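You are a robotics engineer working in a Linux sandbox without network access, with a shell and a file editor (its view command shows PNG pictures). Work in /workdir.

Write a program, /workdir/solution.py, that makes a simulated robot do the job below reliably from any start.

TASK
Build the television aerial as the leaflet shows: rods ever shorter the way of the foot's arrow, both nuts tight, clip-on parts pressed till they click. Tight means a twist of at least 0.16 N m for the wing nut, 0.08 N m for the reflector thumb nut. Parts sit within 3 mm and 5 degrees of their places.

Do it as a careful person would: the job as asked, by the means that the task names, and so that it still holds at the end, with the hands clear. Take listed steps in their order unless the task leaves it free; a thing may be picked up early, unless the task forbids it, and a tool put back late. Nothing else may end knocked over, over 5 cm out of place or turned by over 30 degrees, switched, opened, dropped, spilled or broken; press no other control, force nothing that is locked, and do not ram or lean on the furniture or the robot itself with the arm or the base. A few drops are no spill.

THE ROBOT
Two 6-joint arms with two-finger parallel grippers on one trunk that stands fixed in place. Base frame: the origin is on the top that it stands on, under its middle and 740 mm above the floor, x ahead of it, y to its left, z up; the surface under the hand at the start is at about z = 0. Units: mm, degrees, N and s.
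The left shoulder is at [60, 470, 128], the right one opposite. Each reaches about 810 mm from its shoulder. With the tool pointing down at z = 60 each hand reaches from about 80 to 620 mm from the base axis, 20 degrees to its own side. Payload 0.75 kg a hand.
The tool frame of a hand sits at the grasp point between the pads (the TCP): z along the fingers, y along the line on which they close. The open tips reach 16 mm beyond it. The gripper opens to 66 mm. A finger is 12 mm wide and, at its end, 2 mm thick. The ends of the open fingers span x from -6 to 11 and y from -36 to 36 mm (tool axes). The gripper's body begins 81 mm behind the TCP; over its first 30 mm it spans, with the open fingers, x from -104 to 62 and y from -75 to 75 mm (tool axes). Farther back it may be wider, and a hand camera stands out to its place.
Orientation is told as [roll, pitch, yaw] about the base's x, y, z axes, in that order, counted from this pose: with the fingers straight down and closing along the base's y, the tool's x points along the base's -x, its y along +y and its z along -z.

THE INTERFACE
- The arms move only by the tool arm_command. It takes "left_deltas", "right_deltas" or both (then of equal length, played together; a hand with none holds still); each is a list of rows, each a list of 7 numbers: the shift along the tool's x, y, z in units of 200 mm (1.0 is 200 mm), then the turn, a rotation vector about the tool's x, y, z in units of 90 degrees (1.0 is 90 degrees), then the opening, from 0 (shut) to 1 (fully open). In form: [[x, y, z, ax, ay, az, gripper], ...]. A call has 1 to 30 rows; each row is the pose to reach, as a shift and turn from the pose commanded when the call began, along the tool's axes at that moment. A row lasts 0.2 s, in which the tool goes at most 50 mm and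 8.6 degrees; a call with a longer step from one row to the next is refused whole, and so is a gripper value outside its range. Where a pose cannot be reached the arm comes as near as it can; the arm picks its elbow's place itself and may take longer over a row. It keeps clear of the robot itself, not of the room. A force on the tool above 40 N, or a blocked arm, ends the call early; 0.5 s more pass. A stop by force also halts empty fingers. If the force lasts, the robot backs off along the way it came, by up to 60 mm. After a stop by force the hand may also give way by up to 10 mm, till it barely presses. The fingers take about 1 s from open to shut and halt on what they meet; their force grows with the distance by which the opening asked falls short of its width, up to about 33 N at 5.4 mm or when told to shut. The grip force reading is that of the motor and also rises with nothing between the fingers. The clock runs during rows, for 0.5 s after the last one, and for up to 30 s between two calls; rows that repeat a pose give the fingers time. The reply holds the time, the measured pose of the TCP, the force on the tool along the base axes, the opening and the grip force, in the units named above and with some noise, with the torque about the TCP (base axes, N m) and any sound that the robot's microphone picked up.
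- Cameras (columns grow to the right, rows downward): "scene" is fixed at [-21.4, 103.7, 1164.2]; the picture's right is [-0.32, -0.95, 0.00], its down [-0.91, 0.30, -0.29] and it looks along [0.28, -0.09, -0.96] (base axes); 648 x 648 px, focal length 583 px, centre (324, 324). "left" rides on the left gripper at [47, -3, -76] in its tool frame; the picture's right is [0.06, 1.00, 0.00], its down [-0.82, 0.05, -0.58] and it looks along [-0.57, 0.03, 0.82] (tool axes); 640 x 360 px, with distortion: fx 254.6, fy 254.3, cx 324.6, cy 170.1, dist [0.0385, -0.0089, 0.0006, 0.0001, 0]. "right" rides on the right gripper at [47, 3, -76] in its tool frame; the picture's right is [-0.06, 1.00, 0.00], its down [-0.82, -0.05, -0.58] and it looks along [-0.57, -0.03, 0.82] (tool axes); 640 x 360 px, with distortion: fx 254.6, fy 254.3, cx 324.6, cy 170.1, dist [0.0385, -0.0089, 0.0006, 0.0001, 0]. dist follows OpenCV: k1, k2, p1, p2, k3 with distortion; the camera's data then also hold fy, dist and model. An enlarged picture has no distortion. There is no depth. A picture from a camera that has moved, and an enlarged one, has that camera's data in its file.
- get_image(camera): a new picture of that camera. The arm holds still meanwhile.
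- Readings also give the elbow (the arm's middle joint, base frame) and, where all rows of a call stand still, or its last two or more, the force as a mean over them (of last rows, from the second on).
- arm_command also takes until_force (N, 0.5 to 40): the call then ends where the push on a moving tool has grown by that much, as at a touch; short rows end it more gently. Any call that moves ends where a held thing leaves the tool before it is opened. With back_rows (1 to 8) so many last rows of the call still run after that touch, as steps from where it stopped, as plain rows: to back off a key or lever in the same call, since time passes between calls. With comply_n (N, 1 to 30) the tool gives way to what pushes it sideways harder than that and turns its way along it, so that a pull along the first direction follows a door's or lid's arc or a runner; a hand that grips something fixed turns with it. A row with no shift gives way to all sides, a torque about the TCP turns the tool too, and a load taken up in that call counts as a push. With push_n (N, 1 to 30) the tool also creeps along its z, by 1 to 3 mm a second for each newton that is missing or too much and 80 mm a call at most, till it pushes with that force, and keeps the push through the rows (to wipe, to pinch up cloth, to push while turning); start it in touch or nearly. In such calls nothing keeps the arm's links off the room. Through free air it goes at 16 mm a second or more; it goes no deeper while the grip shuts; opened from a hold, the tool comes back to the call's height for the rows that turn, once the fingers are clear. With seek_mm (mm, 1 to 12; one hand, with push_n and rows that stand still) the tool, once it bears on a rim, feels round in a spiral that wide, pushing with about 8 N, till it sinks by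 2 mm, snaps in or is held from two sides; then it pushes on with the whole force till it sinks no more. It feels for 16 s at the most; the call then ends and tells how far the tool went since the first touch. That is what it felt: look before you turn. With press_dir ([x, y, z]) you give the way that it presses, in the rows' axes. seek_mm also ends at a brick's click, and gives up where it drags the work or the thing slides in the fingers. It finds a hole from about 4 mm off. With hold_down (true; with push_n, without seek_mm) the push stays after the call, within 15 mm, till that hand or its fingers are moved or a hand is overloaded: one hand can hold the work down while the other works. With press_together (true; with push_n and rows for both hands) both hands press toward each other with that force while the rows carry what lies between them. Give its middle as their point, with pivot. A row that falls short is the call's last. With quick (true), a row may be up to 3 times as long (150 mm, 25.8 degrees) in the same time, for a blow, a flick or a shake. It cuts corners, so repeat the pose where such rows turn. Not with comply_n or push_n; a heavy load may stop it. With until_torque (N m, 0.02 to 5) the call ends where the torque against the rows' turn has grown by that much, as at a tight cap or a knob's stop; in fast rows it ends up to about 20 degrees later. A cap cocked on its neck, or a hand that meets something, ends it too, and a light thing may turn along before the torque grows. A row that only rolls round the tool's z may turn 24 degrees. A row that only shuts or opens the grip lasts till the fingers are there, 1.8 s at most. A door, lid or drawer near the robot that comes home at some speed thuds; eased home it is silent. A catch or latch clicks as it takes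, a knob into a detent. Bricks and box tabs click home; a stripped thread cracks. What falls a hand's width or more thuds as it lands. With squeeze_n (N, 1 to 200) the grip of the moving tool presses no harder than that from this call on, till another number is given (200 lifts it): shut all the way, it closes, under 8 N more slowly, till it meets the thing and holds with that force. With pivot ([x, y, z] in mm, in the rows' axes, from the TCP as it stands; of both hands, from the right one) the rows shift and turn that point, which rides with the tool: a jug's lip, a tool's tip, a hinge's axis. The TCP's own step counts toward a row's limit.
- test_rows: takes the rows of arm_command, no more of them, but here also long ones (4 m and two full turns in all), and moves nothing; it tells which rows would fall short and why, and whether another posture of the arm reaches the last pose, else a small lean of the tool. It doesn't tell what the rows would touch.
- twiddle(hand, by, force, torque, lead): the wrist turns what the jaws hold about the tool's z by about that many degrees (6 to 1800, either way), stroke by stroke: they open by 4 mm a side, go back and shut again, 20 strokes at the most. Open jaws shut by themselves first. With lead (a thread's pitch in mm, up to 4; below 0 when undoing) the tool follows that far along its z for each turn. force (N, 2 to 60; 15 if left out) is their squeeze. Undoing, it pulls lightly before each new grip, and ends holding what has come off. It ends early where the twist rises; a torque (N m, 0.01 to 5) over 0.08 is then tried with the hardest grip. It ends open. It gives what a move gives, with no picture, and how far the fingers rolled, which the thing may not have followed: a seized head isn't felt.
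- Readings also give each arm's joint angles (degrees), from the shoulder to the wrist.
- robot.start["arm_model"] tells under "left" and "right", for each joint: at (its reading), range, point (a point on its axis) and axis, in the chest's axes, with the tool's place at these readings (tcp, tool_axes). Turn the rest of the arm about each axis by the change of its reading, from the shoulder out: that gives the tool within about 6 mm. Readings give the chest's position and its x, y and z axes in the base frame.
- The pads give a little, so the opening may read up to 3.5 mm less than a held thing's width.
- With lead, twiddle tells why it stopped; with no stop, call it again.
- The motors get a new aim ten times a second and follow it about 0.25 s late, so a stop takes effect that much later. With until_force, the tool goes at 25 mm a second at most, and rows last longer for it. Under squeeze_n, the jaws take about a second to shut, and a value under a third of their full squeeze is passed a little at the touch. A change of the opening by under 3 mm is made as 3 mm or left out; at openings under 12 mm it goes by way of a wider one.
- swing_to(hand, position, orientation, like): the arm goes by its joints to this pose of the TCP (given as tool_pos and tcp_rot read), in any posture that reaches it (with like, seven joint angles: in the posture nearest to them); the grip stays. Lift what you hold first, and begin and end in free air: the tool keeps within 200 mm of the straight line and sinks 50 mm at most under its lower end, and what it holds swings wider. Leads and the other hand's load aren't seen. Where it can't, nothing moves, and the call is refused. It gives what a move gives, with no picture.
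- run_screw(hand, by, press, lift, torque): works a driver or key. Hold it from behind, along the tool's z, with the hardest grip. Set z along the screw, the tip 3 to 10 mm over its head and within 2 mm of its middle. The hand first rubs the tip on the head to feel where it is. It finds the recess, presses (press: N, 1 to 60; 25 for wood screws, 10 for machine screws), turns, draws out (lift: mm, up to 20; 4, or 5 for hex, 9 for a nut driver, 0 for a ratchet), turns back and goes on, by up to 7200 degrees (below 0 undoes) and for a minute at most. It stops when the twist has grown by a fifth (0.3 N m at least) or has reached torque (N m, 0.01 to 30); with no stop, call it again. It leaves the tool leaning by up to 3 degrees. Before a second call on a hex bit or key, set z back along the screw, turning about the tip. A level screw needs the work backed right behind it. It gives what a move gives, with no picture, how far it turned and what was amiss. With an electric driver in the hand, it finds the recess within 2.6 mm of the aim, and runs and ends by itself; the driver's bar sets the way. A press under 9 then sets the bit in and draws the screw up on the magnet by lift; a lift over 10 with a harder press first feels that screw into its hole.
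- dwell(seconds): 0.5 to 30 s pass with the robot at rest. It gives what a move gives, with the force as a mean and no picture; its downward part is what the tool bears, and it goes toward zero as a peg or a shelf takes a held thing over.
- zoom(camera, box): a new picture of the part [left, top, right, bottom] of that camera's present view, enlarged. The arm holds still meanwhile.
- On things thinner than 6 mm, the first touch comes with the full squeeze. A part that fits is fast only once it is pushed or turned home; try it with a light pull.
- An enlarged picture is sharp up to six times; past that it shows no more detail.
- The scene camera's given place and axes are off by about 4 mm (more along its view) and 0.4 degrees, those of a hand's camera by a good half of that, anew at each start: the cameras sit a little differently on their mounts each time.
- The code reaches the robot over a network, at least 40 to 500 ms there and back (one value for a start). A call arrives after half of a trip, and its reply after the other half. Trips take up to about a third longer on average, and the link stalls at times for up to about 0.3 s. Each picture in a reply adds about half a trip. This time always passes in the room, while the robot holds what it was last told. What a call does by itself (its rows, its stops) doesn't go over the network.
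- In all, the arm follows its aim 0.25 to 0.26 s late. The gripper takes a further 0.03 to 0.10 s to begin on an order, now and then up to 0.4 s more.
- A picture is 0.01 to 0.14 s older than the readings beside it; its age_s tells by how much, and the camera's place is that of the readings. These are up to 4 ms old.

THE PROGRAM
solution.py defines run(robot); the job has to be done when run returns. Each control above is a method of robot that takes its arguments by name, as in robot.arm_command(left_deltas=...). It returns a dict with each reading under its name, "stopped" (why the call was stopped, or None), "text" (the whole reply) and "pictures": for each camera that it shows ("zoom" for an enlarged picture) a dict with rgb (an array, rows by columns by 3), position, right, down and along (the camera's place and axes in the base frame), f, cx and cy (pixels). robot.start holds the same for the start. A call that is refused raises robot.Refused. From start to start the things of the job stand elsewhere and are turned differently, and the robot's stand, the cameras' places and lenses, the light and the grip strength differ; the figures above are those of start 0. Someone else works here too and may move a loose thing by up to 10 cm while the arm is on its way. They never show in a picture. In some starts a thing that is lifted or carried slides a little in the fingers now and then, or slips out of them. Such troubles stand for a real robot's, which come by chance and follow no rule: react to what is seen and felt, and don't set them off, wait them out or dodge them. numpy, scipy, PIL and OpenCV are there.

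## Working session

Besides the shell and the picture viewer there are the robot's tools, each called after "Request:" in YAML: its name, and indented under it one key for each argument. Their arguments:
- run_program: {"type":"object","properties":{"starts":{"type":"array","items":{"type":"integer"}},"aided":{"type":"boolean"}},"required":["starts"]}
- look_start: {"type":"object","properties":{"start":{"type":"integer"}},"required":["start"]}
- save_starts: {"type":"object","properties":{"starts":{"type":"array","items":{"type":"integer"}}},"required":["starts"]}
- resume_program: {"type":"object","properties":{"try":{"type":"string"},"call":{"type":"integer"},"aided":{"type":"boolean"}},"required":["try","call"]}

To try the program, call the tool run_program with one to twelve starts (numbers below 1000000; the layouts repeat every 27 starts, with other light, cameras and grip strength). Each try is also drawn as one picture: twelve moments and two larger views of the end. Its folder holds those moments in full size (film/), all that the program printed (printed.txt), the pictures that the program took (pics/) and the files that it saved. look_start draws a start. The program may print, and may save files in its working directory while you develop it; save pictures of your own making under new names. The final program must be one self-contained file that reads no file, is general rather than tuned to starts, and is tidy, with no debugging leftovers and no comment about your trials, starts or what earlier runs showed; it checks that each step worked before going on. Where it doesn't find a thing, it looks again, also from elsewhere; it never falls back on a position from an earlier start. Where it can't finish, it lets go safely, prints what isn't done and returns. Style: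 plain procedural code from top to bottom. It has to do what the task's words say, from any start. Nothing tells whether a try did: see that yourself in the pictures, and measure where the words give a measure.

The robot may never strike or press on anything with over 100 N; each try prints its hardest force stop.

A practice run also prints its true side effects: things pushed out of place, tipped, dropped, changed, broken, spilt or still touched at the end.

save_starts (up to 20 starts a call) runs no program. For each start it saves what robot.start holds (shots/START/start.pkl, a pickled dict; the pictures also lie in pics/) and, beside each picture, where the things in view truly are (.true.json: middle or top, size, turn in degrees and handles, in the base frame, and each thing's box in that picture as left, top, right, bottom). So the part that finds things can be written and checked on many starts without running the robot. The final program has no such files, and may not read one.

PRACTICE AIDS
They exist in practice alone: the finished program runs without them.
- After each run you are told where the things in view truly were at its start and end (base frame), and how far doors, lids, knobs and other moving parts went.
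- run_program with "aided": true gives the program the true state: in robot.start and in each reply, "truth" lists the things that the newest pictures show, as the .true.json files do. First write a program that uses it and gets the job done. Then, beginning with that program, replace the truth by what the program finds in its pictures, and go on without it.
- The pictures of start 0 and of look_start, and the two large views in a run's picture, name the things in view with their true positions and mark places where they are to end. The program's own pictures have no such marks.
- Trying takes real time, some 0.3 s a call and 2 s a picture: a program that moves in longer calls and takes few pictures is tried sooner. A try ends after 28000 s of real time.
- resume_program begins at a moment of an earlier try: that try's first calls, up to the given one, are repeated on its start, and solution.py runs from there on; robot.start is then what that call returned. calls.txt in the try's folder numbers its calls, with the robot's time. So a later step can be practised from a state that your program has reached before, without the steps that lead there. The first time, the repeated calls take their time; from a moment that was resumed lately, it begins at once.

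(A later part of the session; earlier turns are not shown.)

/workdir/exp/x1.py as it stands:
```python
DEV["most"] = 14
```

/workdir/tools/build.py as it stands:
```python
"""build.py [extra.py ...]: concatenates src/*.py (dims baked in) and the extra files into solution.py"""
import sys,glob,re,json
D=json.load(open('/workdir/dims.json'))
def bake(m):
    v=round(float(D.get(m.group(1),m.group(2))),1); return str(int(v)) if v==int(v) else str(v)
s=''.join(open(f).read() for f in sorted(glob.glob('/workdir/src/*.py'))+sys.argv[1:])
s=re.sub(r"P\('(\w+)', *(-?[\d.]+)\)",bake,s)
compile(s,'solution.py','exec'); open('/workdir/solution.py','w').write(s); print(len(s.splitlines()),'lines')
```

View /workdir/runs/051_start21/film.png

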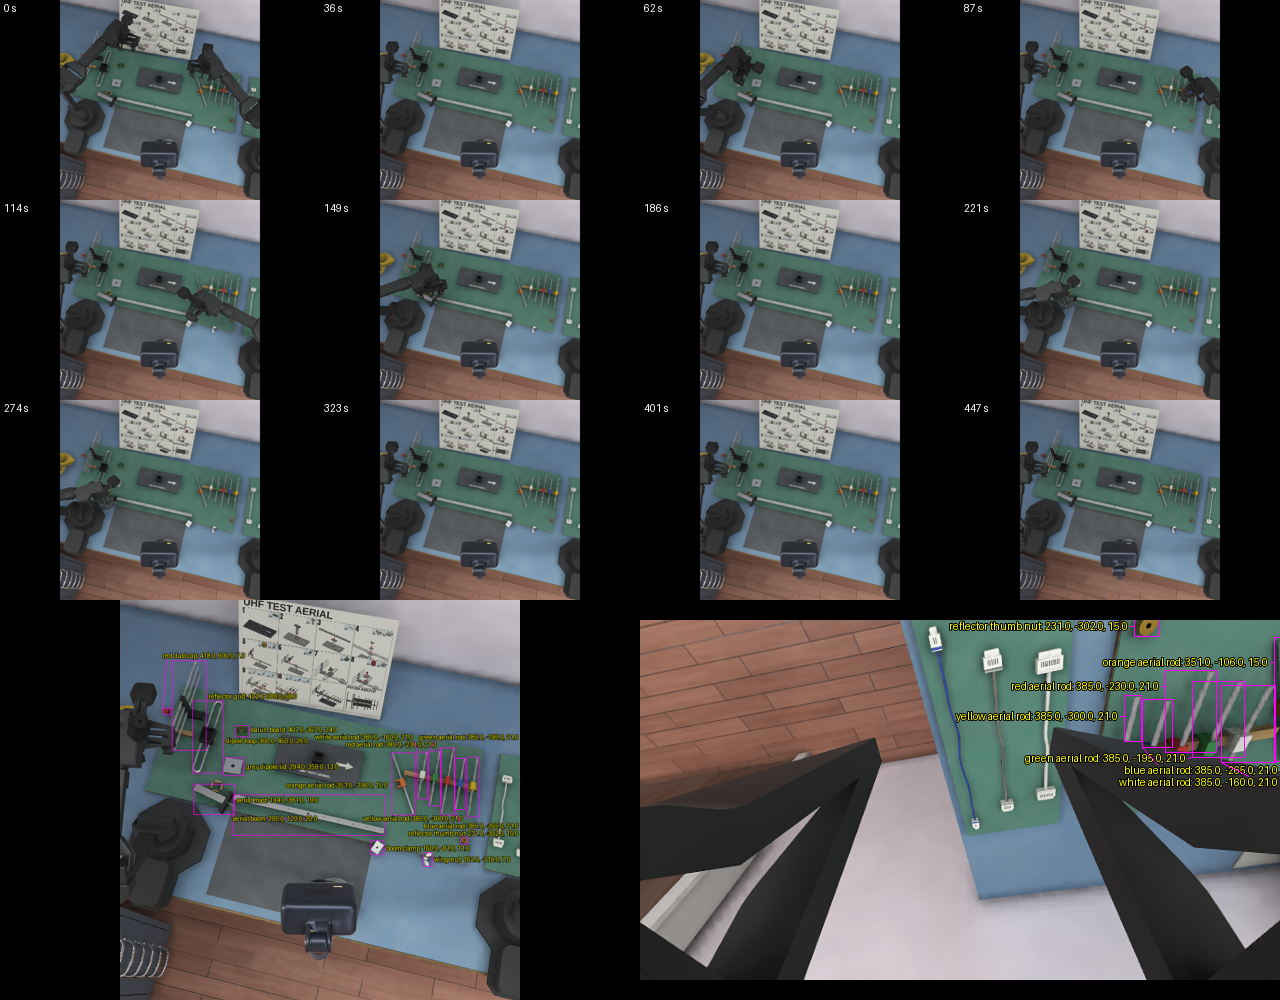

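View /workdir/runs/051_start25/film.png

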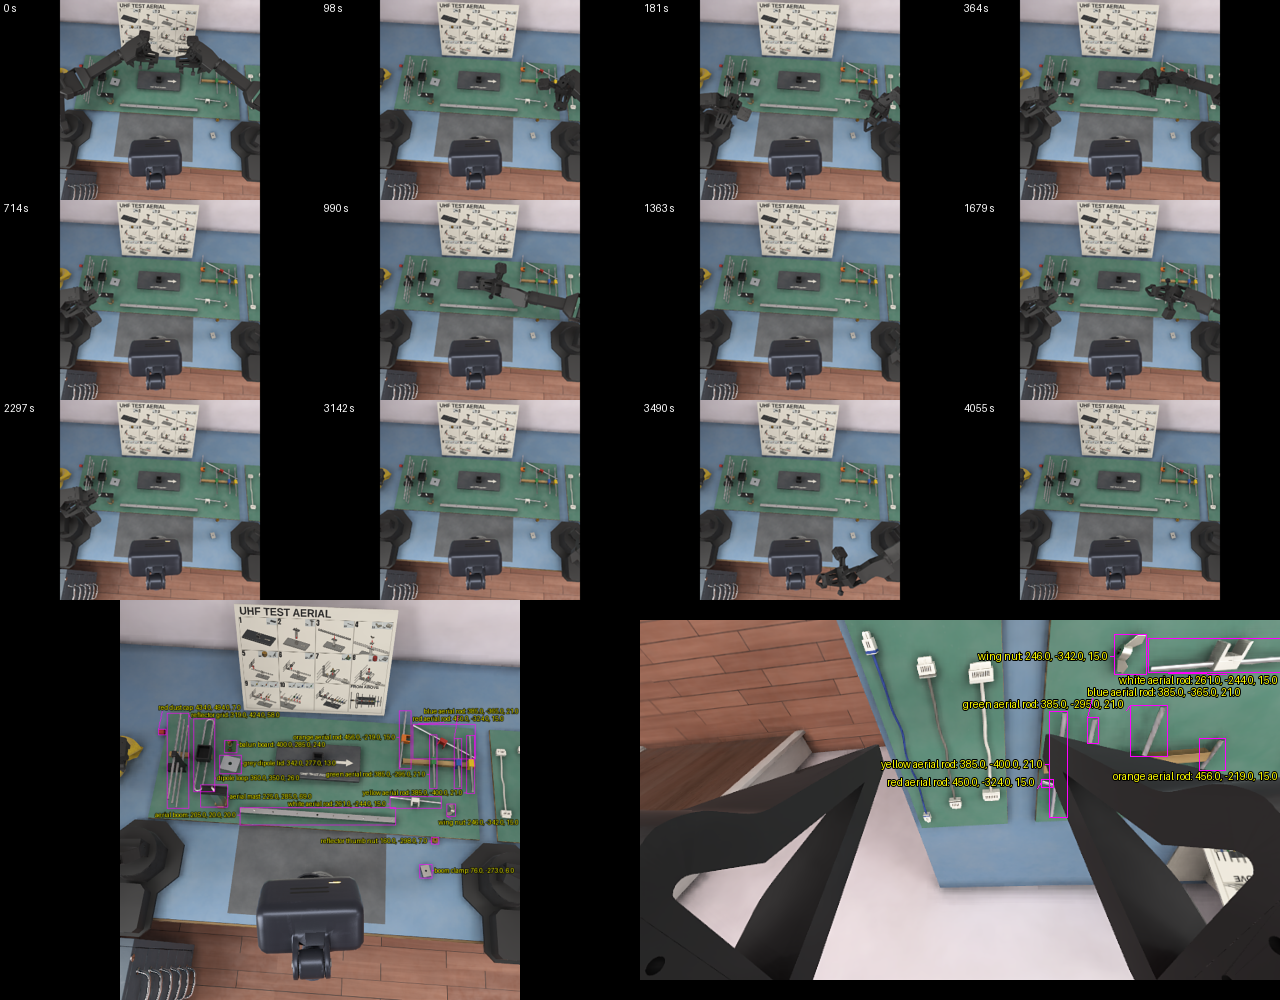

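View /workdir/runs/051_start20/film.png

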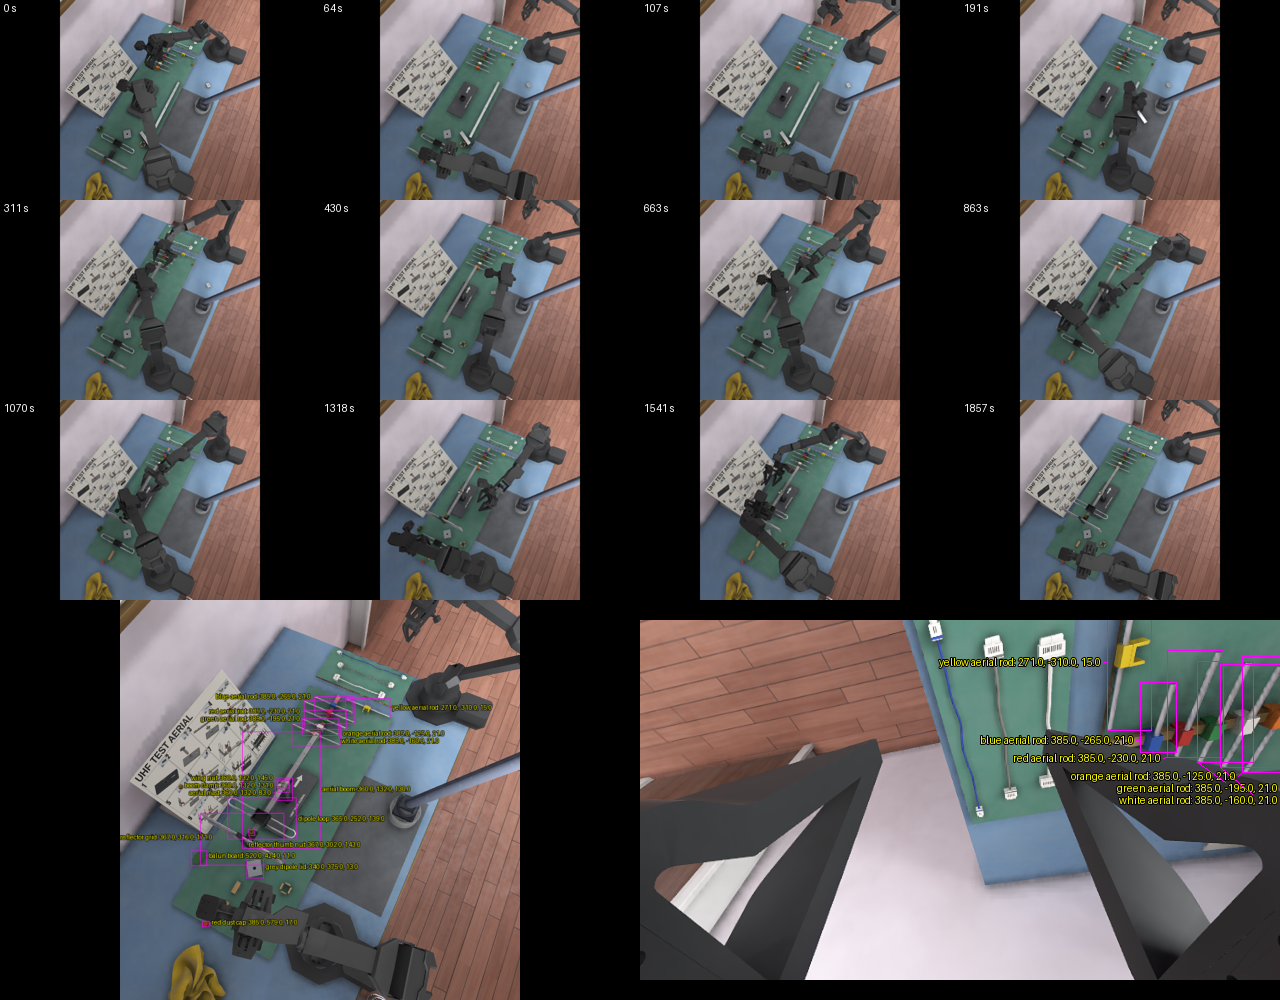

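```bash
cd /workdir && echo 'DEV["most"] = 2' > exp/x1.py && python tools/build.py exp/harness.py exp/x1.py && ls worlds | head -40 && cat tools/mock.py
```

```text
2891 lines
world11.pkl
world14.pkl
world16.pkl
world2.pkl
world5.pkl
world7.pkl
world9.pkl
"""mock.py N[:seed] ...: kinematic run of the whole job on a surveyed world (seed: scatter some parts)"""
import sys, os, glob, json, pickle, time
os.environ["OMP_NUM_THREADS"]="1"
DIMS=json.load(open('/workdir/dims.json'))
def P(n,v): return DIMS.get(n,v)
os.makedirs('/tmp/mock',exist_ok=True); os.chdir('/tmp/mock')
for f in sorted(glob.glob('/workdir/src/*.py')): exec(compile(open(f).read(),f,'exec'))
class Fake:
    Refused=KeyError
    def __init__(s): s.start=pickle.load(open('/workdir/shots/1/start.pkl','rb'))
HITS={}
def play(hand, commands, **o):
    a=ARM[hand]; who=sys._getframe(2).f_code.co_name; DEV['n']+=1+len(commands)//30
    if who in('follow','swivel'):
        qs=sys._getframe(2).f_locals['postures']; path=[a['q']]
        for q in qs: path+=list(joint_line(hand,path[-1],q,12))
        top=[f.name for f in __import__('traceback').extract_stack()]
        for q in path[1::1 if who=='follow' else 3]:
            mine=arm_at(hand,q); things={n:b for n,b in WORLD.items() if n!=a['held']}
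            things.update({f'fix{i}':b for i,b in enumerate(fixtures()) if b['shape'] is not ARM_BASE}); things.update({f'other{i}':b for i,b in enumerate(others_arm(hand))})
            close=a['among'] and ('turn_nut' in top or 'lower_into_place' in top or 'put_down' in top or 'pick_up' in top or 'press_home' in top)
            if clearance(mine[:5] if close else mine,list(things.values()),0)<-1.5:
                for n,b in things.items():
                    c=clearance(mine[:5] if close else mine,[b],0)
                    if c<-1.7 and not('turn_nut' in top and 'nut' in n) and not('press_home' in top and n==FITTED[-1]):
                        k=(hand,a['held'],n,[t for t in top if t in('pick_up','put_down','let_go','station','face','turn_nut','lower_into_place','watch','rest','press_home')][-1:][0]); HITS[k]=min(HITS.get(k,0),round(float(c),1))
        a['q']=a['goal']
    a['sent']=commands[-1]
    a['width']=a['opening'] or (14 if 'turn_nut' in [f.name for f in __import__('traceback').extract_stack()] else a['hold']['width']-1.5)
    update_pose(hand)
    if who=='press' and 'snap' not in RIG['heard']: RIG['heard']+='snap'
    if who=='swivel': a['torque']=-a['T'][:3,2]*(0.5 if seat_height(FITTED[-1])<0.01 and a['opening']==0 else 0)
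def observe(views,loose=None,search=0):
    for b in WORLD.values(): b.update(matched=1,seen=0,support=1)
    return 1
def hand_view(camera,aim=None,size=None): DEV['n']+=1; return dict(camera=camera)
def recognise(views,name,spots,known,reach=10,also=()): return dict(score=1,T=also[0],colour=1,shown=1,support=1)
def best_twin(views,body,known): return body['T']
def guard_allows(hand,T,back): return clearance(finger_bodies(T,30)+[body_at(T,PALM)],robot_stands(),15)>=15
def regain_command(hand): ARM[hand]['known']=True
def take_stock():
    for h in HANDS: rest(h)
def best_start(name,views,starts,mm,degrees): WORLD[name]['T']=WORLD[STEPS[name][0]]['T']@WORLD[name]['seat']
def survey():
    for h in HANDS: ARM[h].update(q=REST.copy(),goal=REST.copy(),sent=command_for(h,REST)); update_pose(h)
_o,_r=observe,recognise
exec(compile(open('/workdir/exp/harness.py').read(),'harness','exec'))
observe,recognise=_o,_r
def checkpoint(l): pass
def keep(x): pass
SCENE["T"]=np.eye(4)
def offset(name,turn): return _offset(name,turn)
settle=_settle
def scatter(seed):
    dice=np.random.default_rng(seed); by=WORLD['board']['T'][1,3]
    for name in dice.choice(list(STEPS),4,replace=False):
        rests=[r for r,_ in LOOKS[name][2]]; 
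        for _ in range(300):
            R=rot(EZ,dice.uniform(0,360))@(rests[0] if dice.random()<.6 or name=='reflector' else rests[dice.integers(len(rests))])
            at=np.array([dice.uniform(130,490),dice.uniform(-480,480)+by-30,0]) if dice.random()<.5 else middle(WORLD[name])+dice.uniform(-100,100,3)*[1,1,0]
            T=pose(at-R@SHAPES[name]['centre'],R); T[2,3]+=support_height(at[None])[0]-lowest(body_at(T,SHAPES[name]))
            if clearance([body_at(shifted(T,.8*EZ),SHAPES[name])],standing(name)+fixtures(),1)>0 and clearance([body_at(T,SHAPES[name])],standing(name,'board','tray')+fixtures(),3)>2.9 and at[0]<505:
                WORLD[name]['T']=T; log('scattered',name,middle(WORLD[name]),R[2]); break
def load_world(n):
    WORLD.clear(); FITTED[:]=['foot']; HITS.clear(); connect(Fake())
    for v in SHUNNED.values(): v.clear()
    cks=sorted(f for f in glob.glob('/workdir/runs/0*/ck_survey.pkl') if int(f.split('start')[1].split('/')[0])%27==n and int(f.split('/')[-2][:3])>=22)
    if cks:
        d=pickle.load(open(cks[-1],'rb')); W={k:v['T'] for k,v in d['world'].items()}; A={h:{k:d['arm'][h][k] for k in('model','mount')} for h in HANDS}
    else: W,A,_,_=pickle.load(open(f'/workdir/worlds/world{n}.pkl','rb'))
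    for k,T in W.items(): WORLD[k]=body_at(T,SHAPES[k])
    for h in HANDS: ARM[h].update(A[h])
    for k in STEPS:
        if k in WORLD and k in ('cap','thumb nut','wing nut','clamp','lid','balun'): WORLD[k]['T']=laid_down(WORLD[k]['T'],SHAPES[k],middle(WORLD[k])+EZ)
if __name__=='__main__':
  for arg in sys.argv[1:]:
    n,*seed=map(int,arg.split(':')); LOG=open(f'log{arg}.txt','w',buffering=1); DEV.clear(); DEV.update(n=0,most=3); t=time.time()
    print('---',arg,flush=True); load_world(n)
    if seed and seed[0]: scatter(seed[0])
    elif seed: WORLD['boom']['T']=WORLD['boom']['T']@pose(-7.5*EZ,rot(EX,180))@pose(7.5*EZ)
    try:
        survey(); WORLD['foot']['group']='aerial'; build()
        for h in HANDS: rest(h)
    except KeyboardInterrupt: print('given up after',FITTED[-1])
    text=open(f'log{arg}.txt').read()
    print(f"calls {DEV['n']} cpu {time.time()-t:.0f} picks {text.count('> pick_up')} aside {[l.split()[3] for l in text.splitlines() if '> put_aside' in l]} nowhere {[l.split()[2] for l in text.splitlines() if 'NOWHERE' in l]} explored {text.count('< explored_route [')} hits {HITS}",flush=True)
```

Request:
save_starts:
  starts: [20,21,22,23,24,25,26,47,48,49,50,51,52,53,74,75,79,106,133,160]

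```text
shots/20: start.pkl, pics/000_scene.true.json, pics/000_right.true.json, pics/000_left.true.json
shots/21: start.pkl, pics/000_scene.true.json, pics/000_right.true.json, pics/000_left.true.json
shots/22: start.pkl, pics/000_scene.true.json, pics/000_right.true.json, pics/000_left.true.json
shots/23: start.pkl, pics/000_scene.true.json, pics/000_right.true.json, pics/000_left.true.json
shots/24: start.pkl, pics/000_scene.true.json, pics/000_right.true.json, pics/000_left.true.json
shots/25: start.pkl, pics/000_scene.true.json, pics/000_right.true.json, pics/000_left.true.json
shots/26: start.pkl, pics/000_scene.true.json, pics/000_right.true.json, pics/000_left.true.json
shots/47: start.pkl, pics/000_scene.true.json, pics/000_right.true.json, pics/000_left.true.json
shots/48: start.pkl, pics/000_scene.true.json, pics/000_right.true.json, pics/000_left.true.json
shots/49: start.pkl, pics/000_scene.true.json, pics/000_right.true.json, pics/000_left.true.json
shots/50: start.pkl, pics/000_scene.true.json, pics/000_right.true.json, pics/000_left.true.json
shots/51: start.pkl, pics/000_scene.true.json, pics/000_right.true.json, pics/000_left.true.json
shots/52: start.pkl, pics/000_scene.true.json, pics/000_right.true.json, pics/000_left.true.json
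shots/53: start.pkl, pics/000_scene.true.json, pics/000_right.true.json, pics/000_left.true.json
shots/74: start.pkl, pics/000_scene.true.json, pics/000_right.true.json, pics/000_left.true.json
shots/75: start.pkl, pics/000_scene.true.json, pics/000_right.true.json, pics/000_left.true.json
shots/79: start.pkl, pics/000_scene.true.json, pics/000_right.true.json, pics/000_left.true.json
shots/106: start.pkl, pics/000_scene.true.json, pics/000_right.true.json, pics/000_left.true.json
shots/133: start.pkl, pics/000_scene.true.json, pics/000_right.true.json, pics/000_left.true.json
shots/160: start.pkl, pics/000_scene.true.json, pics/000_right.true.json, pics/000_left.true.json
```

Request:
run_program:
  starts: [20,21,25,47,48,52]

```text
start 20: the program ran to its end; ended at 2686 s after 1499 calls; force stops 0; side effects: none; picture: runs/053_start20/film.png
truly, at the start (base frame, mm): aerial boom middle [205.0, 120.0, 20.0], turned -90.0 degrees; boom clamp middle [18.0, -163.0, 6.0], turned -43.0 degrees; reflector grid middle [360.0, 525.0, 58.0], turned -90.0 degrees; balun board middle [517.0, 424.0, 22.0], turned -13.0 degrees; aerial mast middle [217.0, 353.0, 19.0], turned -116.0 degrees; wing nut middle [463.0, -311.0, 15.0], turned 62.0 degrees; red aerial rod middle [385.0, -230.0, 21.0], turned -90.0 degrees; orange aerial rod middle [385.0, -125.0, 21.0], turned -90.0 degrees; yellow aerial rod middle [271.0, -310.0, 15.0], turned -89.0 degrees; green aerial rod middle [385.0, -195.0, 21.0], turned -90.0 degrees; blue aerial rod middle [385.0, -265.0, 21.0], turned -90.0 degrees; white aerial rod middle [385.0, -160.0, 21.0], turned -90.0 degrees; reflector thumb nut middle [179.0, -264.0, 15.0], turned 58.0 degrees; dipole loop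 middle [360.0, 450.0, 26.0], turned -90.0 degrees; grey dipole lid middle [340.0, 375.0, 13.0], turned -142.0 degrees; red dust cap middle [385.0, 579.0, 17.0], turned -89.0 degrees
truly, at the end (base frame, mm): aerial boom middle [365.0, 130.0, 130.0], turned -89.0 degrees; boom clamp middle [365.0, 130.0, 131.0], turned 90.0 degrees; reflector grid middle [363.0, 314.0, 171.0], turned -89.0 degrees; balun board middle [364.0, 250.0, 156.0], turned 91.0 degrees; aerial mast middle [365.0, 130.0, 83.0], turned 91.0 degrees; wing nut middle [365.0, 130.0, 145.0], turned -40.0 degrees; red aerial rod middle [365.0, 185.0, 134.0], turned -89.0 degrees; orange aerial rod middle [366.0, 86.0, 134.0], turned 91.0 degrees; yellow aerial rod middle [366.0, 46.0, 134.0], turned 91.0 degrees; green aerial rod middle [366.0, 6.0, 134.0], turned -90.0 degrees; blue aerial rod middle [367.0, -33.0, 134.0], turned 91.0 degrees; white aerial rod middle [367.0, -71.0, 134.0], turned 91.0 degrees; reflector thumb nut middle [363.0, 300.0, 143.0], turned 121.0 degrees; dipole loop middle [364.0, 250.0, 139.0], turned -89.0 degrees; grey dipole lid middle [364.0, 250.0, 155.0], turned -89.0 degrees; red dust cap middle [364.0, 250.0, 169.0], turned 144.0 degrees
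[265] wing nut: the wing nut does not lie as it did
[366] wing nut: the right arm was stopped: stopped in row 10 (right hand): the held thing left the tool; the commanded pose is now the measured one
The aerial is built.
calls 1499 cpu 374

start 21: the program ran to its end; ended at 239 s after 190 calls; force stops 2, the hardest at 50 N; side effects: none; picture: runs/053_start21/film.png
truly, at the start (base frame, mm): aerial boom middle [205.0, 120.0, 20.0], turned -90.0 degrees; boom clamp middle [160.0, -81.0, 11.0], turned -22.0 degrees; reflector grid middle [422.0, 509.0, 58.0], turned -90.0 degrees; balun board middle [407.0, 367.0, 24.0], turned 18.0 degrees; aerial mast middle [194.0, 381.0, 19.0], turned -13.0 degrees; wing nut middle [162.0, -216.0, 7.0], turned -2.0 degrees; red aerial rod middle [385.0, -230.0, 21.0], turned -90.0 degrees; orange aerial rod middle [351.0, -106.0, 15.0], turned -65.0 degrees; yellow aerial rod middle [385.0, -300.0, 21.0], turned -90.0 degrees; green aerial rod middle [385.0, -195.0, 21.0], turned -90.0 degrees; blue aerial rod middle [385.0, -265.0, 21.0], turned -90.0 degrees; white aerial rod middle [385.0, -160.0, 21.0], turned -90.0 degrees; reflector thumb nut middle [231.0, -302.0, 15.0], turned -33.0 degrees; dipole loop middle [360.0, 450.0, 26.0], turned -90.0 degrees; grey dipole lid middle [294.0, 359.0, 13.0], turned -175.0 degrees; red dust cap middle [418.0, 600.0, 7.0], turned 176.0 degrees
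truly, at the end (base frame, mm): aerial boom middle [205.0, 120.0, 20.0], turned -90.0 degrees; boom clamp middle [160.0, -81.0, 11.0], turned -22.0 degrees; reflector grid middle [422.0, 509.0, 58.0], turned -90.0 degrees; balun board middle [407.0, 367.0, 24.0], turned 18.0 degrees; aerial mast middle [194.0, 381.0, 19.0], turned -13.0 degrees; wing nut middle [162.0, -216.0, 7.0], turned -2.0 degrees; red aerial rod middle [385.0, -230.0, 21.0], turned -90.0 degrees; orange aerial rod middle [351.0, -106.0, 15.0], turned -65.0 degrees; yellow aerial rod middle [385.0, -300.0, 21.0], turned -90.0 degrees; green aerial rod middle [385.0, -195.0, 21.0], turned -90.0 degrees; blue aerial rod middle [385.0, -265.0, 21.0], turned -90.0 degrees; white aerial rod middle [385.0, -160.0, 21.0], turned -90.0 degrees; reflector thumb nut middle [231.0, -302.0, 15.0], turned -33.0 degrees; dipole loop middle [360.0, 450.0, 26.0], turned -90.0 degrees; grey dipole lid middle [294.0, 359.0, 13.0], turned -175.0 degrees; red dust cap middle [418.0, 600.0, 7.0], turned 176.0 degrees
[97] mast: the left arm was stopped: stopped in row 7 (left hand): the force on the tool passed its limit at 48 N (the readings are from after the stop); the commanded pose is now the measured one
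[141] mast: there is no way to take the mast
[190] mast: the left arm was stopped: stopped in row 7 (left hand): the force on the tool passed its limit at 50 N (the readings are from after the stop); the commanded pose is now the measured one
given up after foot
calls 190 cpu 56

start 25: the program ran to its end; ended at 1676 s after 822 calls; force stops 0; side effects: none; picture: runs/053_start25/film.png
truly, at the start (base frame, mm): aerial boom middle [205.0, 20.0, 20.0], turned -90.0 degrees; boom clamp middle [76.0, -273.0, 6.0], turned 15.0 degrees; reflector grid middle [319.0, 424.0, 58.0], turned 93.0 degrees; balun board middle [400.0, 285.0, 24.0], turned -90.0 degrees; aerial mast middle [225.0, 285.0, 69.0], turned -90.0 degrees; wing nut middle [246.0, -342.0, 15.0], turned 161.0 degrees; red aerial rod middle [450.0, -324.0, 15.0], turned -33.0 degrees; orange aerial rod middle [456.0, -219.0, 15.0], turned 78.0 degrees; yellow aerial rod middle [385.0, -400.0, 21.0], turned -90.0 degrees; green aerial rod middle [385.0, -295.0, 21.0], turned -90.0 degrees; blue aerial rod middle [385.0, -365.0, 21.0], turned -90.0 degrees; white aerial rod middle [261.0, -244.0, 15.0], turned -8.0 degrees; reflector thumb nut middle [160.0, -298.0, 7.0], turned -124.0 degrees; dipole loop middle [360.0, 350.0, 26.0], turned -90.0 degrees; grey dipole lid middle [342.0, 277.0, 13.0], turned -11.0 degrees; red dust cap middle [434.0, 494.0, 7.0], turned 0.0 degrees
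truly, at the end (base frame, mm): aerial boom middle [205.0, 20.0, 20.0], turned -90.0 degrees; boom clamp middle [76.0, -273.0, 6.0], turned 15.0 degrees; reflector grid middle [319.0, 424.0, 58.0], turned 93.0 degrees; balun board middle [400.0, 285.0, 24.0], turned -90.0 degrees; aerial mast middle [225.0, 285.0, 69.0], turned -90.0 degrees; red aerial rod middle [450.0, -324.0, 15.0], turned -33.0 degrees; orange aerial rod middle [456.0, -219.0, 15.0], turned 78.0 degrees; yellow aerial rod middle [385.0, -400.0, 21.0], turned -90.0 degrees; green aerial rod middle [385.0, -295.0, 21.0], turned -90.0 degrees; blue aerial rod middle [385.0, -365.0, 21.0], turned -90.0 degrees; reflector thumb nut middle [160.0, -298.0, 7.0], turned -124.0 degrees; dipole loop middle [360.0, 350.0, 26.0], turned -90.0 degrees; grey dipole lid middle [342.0, 277.0, 13.0], turned -11.0 degrees; red dust cap middle [434.0, 494.0, 7.0], turned 0.0 degrees; kit board middle [340.0, 30.0, 10.0], turned -90.0 degrees; aerial foot middle [365.0, 30.0, 28.0], turned -90.0 degrees
[291] mast: the mast is not to be found
[543] mast: the mast does not lie as it did
[822] mast: the mast is not to be found
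given up after foot
calls 822 cpu 375

start 47: the program ran to its end; ended at 2329 s after 1403 calls; force stops 0; side effects: none; picture: runs/053_start47/film.png
truly, at the start (base frame, mm): aerial boom middle [205.0, 120.0, 20.0], turned -90.0 degrees; boom clamp middle [18.0, -163.0, 6.0], turned -43.0 degrees; reflector grid middle [360.0, 525.0, 58.0], turned -90.0 degrees; balun board middle [517.0, 424.0, 22.0], turned -13.0 degrees; aerial mast middle [217.0, 353.0, 19.0], turned -116.0 degrees; wing nut middle [463.0, -311.0, 15.0], turned 62.0 degrees; red aerial rod middle [385.0, -230.0, 21.0], turned -90.0 degrees; orange aerial rod middle [385.0, -125.0, 21.0], turned -90.0 degrees; yellow aerial rod middle [271.0, -310.0, 15.0], turned -89.0 degrees; green aerial rod middle [385.0, -195.0, 21.0], turned -90.0 degrees; blue aerial rod middle [385.0, -265.0, 21.0], turned -90.0 degrees; white aerial rod middle [385.0, -160.0, 21.0], turned -90.0 degrees; reflector thumb nut middle [179.0, -264.0, 15.0], turned 58.0 degrees; dipole loop middle [360.0, 450.0, 26.0], turned -90.0 degrees; grey dipole lid middle [340.0, 375.0, 13.0], turned -142.0 degrees; red dust cap middle [385.0, 579.0, 17.0], turned -89.0 degrees
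truly, at the end (base frame, mm): aerial boom middle [365.0, 130.0, 130.0], turned -90.0 degrees; boom clamp middle [365.0, 129.0, 131.0], turned 90.0 degrees; reflector grid middle [365.0, 314.0, 171.0], turned -90.0 degrees; balun board middle [365.0, 250.0, 156.0], turned 90.0 degrees; aerial mast middle [365.0, 130.0, 83.0], turned 90.0 degrees; wing nut middle [365.0, 130.0, 145.0], turned -86.0 degrees; red aerial rod middle [365.0, 185.0, 134.0], turned -90.0 degrees; orange aerial rod middle [365.0, 86.0, 134.0], turned 90.0 degrees; yellow aerial rod middle [365.0, 46.0, 134.0], turned 90.0 degrees; green aerial rod middle [365.0, 6.0, 134.0], turned -90.0 degrees; blue aerial rod middle [365.0, -33.0, 134.0], turned 90.0 degrees; white aerial rod middle [365.0, -71.0, 134.0], turned 90.0 degrees; reflector thumb nut middle [365.0, 300.0, 143.0], turned 109.0 degrees; dipole loop middle [365.0, 250.0, 139.0], turned -90.0 degrees; grey dipole lid middle [365.0, 250.0, 155.0], turned -90.0 degrees; red dust cap middle [365.0, 250.0, 169.0], turned -7.0 degrees
The aerial is built.
calls 1403 cpu 263

start 48: the program ran to its end; ended at 203 s after 184 calls; force stops 1, the hardest at 48 N; side effects: none; picture: runs/053_start48/film.png
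truly, at the start (base frame, mm): aerial boom middle [205.0, 120.0, 20.0], turned -90.0 degrees; boom clamp middle [160.0, -81.0, 11.0], turned -22.0 degrees; reflector grid middle [422.0, 509.0, 58.0], turned -90.0 degrees; balun board middle [407.0, 367.0, 24.0], turned 18.0 degrees; aerial mast middle [194.0, 381.0, 19.0], turned -13.0 degrees; wing nut middle [162.0, -216.0, 7.0], turned -2.0 degrees; red aerial rod middle [385.0, -230.0, 21.0], turned -90.0 degrees; orange aerial rod middle [351.0, -106.0, 15.0], turned -65.0 degrees; yellow aerial rod middle [385.0, -300.0, 21.0], turned -90.0 degrees; green aerial rod middle [385.0, -195.0, 21.0], turned -90.0 degrees; blue aerial rod middle [385.0, -265.0, 21.0], turned -90.0 degrees; white aerial rod middle [385.0, -160.0, 21.0], turned -90.0 degrees; reflector thumb nut middle [231.0, -302.0, 15.0], turned -33.0 degrees; dipole loop middle [360.0, 450.0, 26.0], turned -90.0 degrees; grey dipole lid middle [294.0, 359.0, 13.0], turned -175.0 degrees; red dust cap middle [418.0, 600.0, 7.0], turned 176.0 degrees
truly, at the end (base frame, mm): aerial boom middle [205.0, 120.0, 20.0], turned -90.0 degrees; boom clamp middle [160.0, -81.0, 11.0], turned -22.0 degrees; reflector grid middle [422.0, 509.0, 58.0], turned -90.0 degrees; balun board middle [407.0, 367.0, 24.0], turned 18.0 degrees; aerial mast middle [194.0, 381.0, 19.0], turned -13.0 degrees; wing nut middle [162.0, -216.0, 7.0], turned -2.0 degrees; red aerial rod middle [385.0, -230.0, 21.0], turned -90.0 degrees; orange aerial rod middle [351.0, -106.0, 15.0], turned -65.0 degrees; yellow aerial rod middle [385.0, -300.0, 21.0], turned -90.0 degrees; green aerial rod middle [385.0, -195.0, 21.0], turned -90.0 degrees; blue aerial rod middle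 [385.0, -265.0, 21.0], turned -90.0 degrees; white aerial rod middle [385.0, -160.0, 21.0], turned -90.0 degrees; reflector thumb nut middle [231.0, -302.0, 15.0], turned -33.0 degrees; dipole loop middle [360.0, 450.0, 26.0], turned -90.0 degrees; grey dipole lid middle [294.0, 359.0, 13.0], turned -175.0 degrees; red dust cap middle [418.0, 600.0, 7.0], turned 176.0 degrees
[98] mast: there is no way to take the mast
[134] mast: the left arm was stopped: stopped in row 7 (left hand): the force on the tool passed its limit at 48 N (the readings are from after the stop); the commanded pose is now the measured one
[184] mast: there is no way to take the mast
given up after foot
calls 184 cpu 57

start 52: the program ran to its end; ended at 2793 s after 1555 calls; force stops 0; side effects: none; picture: runs/053_start52/film.png
truly, at the start (base frame, mm): aerial boom middle [205.0, 20.0, 20.0], turned -90.0 degrees; boom clamp middle [76.0, -273.0, 6.0], turned 15.0 degrees; reflector grid middle [319.0, 424.0, 58.0], turned 93.0 degrees; balun board middle [400.0, 285.0, 24.0], turned -90.0 degrees; aerial mast middle [225.0, 285.0, 69.0], turned -90.0 degrees; wing nut middle [246.0, -342.0, 15.0], turned 161.0 degrees; red aerial rod middle [450.0, -324.0, 15.0], turned -33.0 degrees; orange aerial rod middle [456.0, -219.0, 15.0], turned 78.0 degrees; yellow aerial rod middle [385.0, -400.0, 21.0], turned -90.0 degrees; green aerial rod middle [385.0, -295.0, 21.0], turned -90.0 degrees; blue aerial rod middle [385.0, -365.0, 21.0], turned -90.0 degrees; white aerial rod middle [261.0, -245.0, 15.0], turned -8.0 degrees; reflector thumb nut middle [160.0, -298.0, 7.0], turned -124.0 degrees; dipole loop middle [360.0, 350.0, 26.0], turned -90.0 degrees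; grey dipole lid middle [342.0, 277.0, 13.0], turned -11.0 degrees; red dust cap middle [434.0, 493.0, 7.0], turned 0.0 degrees
truly, at the end (base frame, mm): aerial boom middle [365.0, 29.0, 130.0], turned -90.0 degrees; boom clamp middle [365.0, 30.0, 131.0], turned -91.0 degrees; reflector grid middle [367.0, 214.0, 171.0], turned -91.0 degrees; balun board middle [366.0, 149.0, 156.0], turned 89.0 degrees; aerial mast middle [365.0, 30.0, 83.0], turned 90.0 degrees; wing nut middle [365.0, 30.0, 145.0], turned 93.0 degrees; red aerial rod middle [366.0, 84.0, 134.0], turned 89.0 degrees; orange aerial rod middle [365.0, -15.0, 134.0], turned -91.0 degrees; yellow aerial rod middle [365.0, -55.0, 134.0], turned 89.0 degrees; green aerial rod middle [365.0, -95.0, 134.0], turned 90.0 degrees; blue aerial rod middle [364.0, -134.0, 134.0], turned 90.0 degrees; white aerial rod middle [364.0, -172.0, 134.0], turned 89.0 degrees; reflector thumb nut middle [367.0, 199.0, 143.0], turned -80.0 degrees; dipole loop middle [366.0, 149.0, 139.0], turned 90.0 degrees; grey dipole lid middle [366.0, 149.0, 155.0], turned -91.0 degrees; red dust cap middle [366.0, 149.0, 169.0], turned -100.0 degrees
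[227] wing nut: the wing nut does not lie as it did
The aerial is built.
calls 1555 cpu 383
```

```bash
cd /workdir && ls && wc -l src/* && ls runs | tail -20 && cat tools/lg.sh
```

```text
cal005.pkl
dims.json
exp
pics
runs
shots
solution.py
src
start0
tools
worlds
   133 src/00_kin.py
    99 src/10_solids.py
   126 src/20_parts.py
   232 src/30_vision.py
   108 src/40_space.py
   343 src/50_arm.py
   108 src/60_look.py
   341 src/70_find.py
   187 src/75_survey.py
   286 src/80_plan.py
   248 src/85_measure.py
   210 src/88_handle.py
   250 src/89_fasten.py
    73 src/90_job.py
  2744 total
050_start43
050_start59
050_start63
050_start98
051_start20
051_start200
051_start201
051_start202
051_start21
051_start22
051_start23
051_start24
051_start25
051_start26
053_start20
053_start21
053_start25
053_start47
053_start48
053_start52
#!/bin/bash
# lg.sh run from [to]: compact log
awk -v a=${2:-0} -v b=${3:-999999} '{ if (match($0,/^\[[0-9]+\]/)) n=substr($0,2,RLENGTH-2)+0; if (n>=a && n<=b) print }' /workdir/runs/$1/log.txt | grep -v "${X:-test_rows}" | grep -v "! [a-z_]* {.stops so far" | sed -E 's/(board|leaflet|tray):[0-9.x]+ //g; s/ +/ /g' | cut -c1-${W:-170}
```

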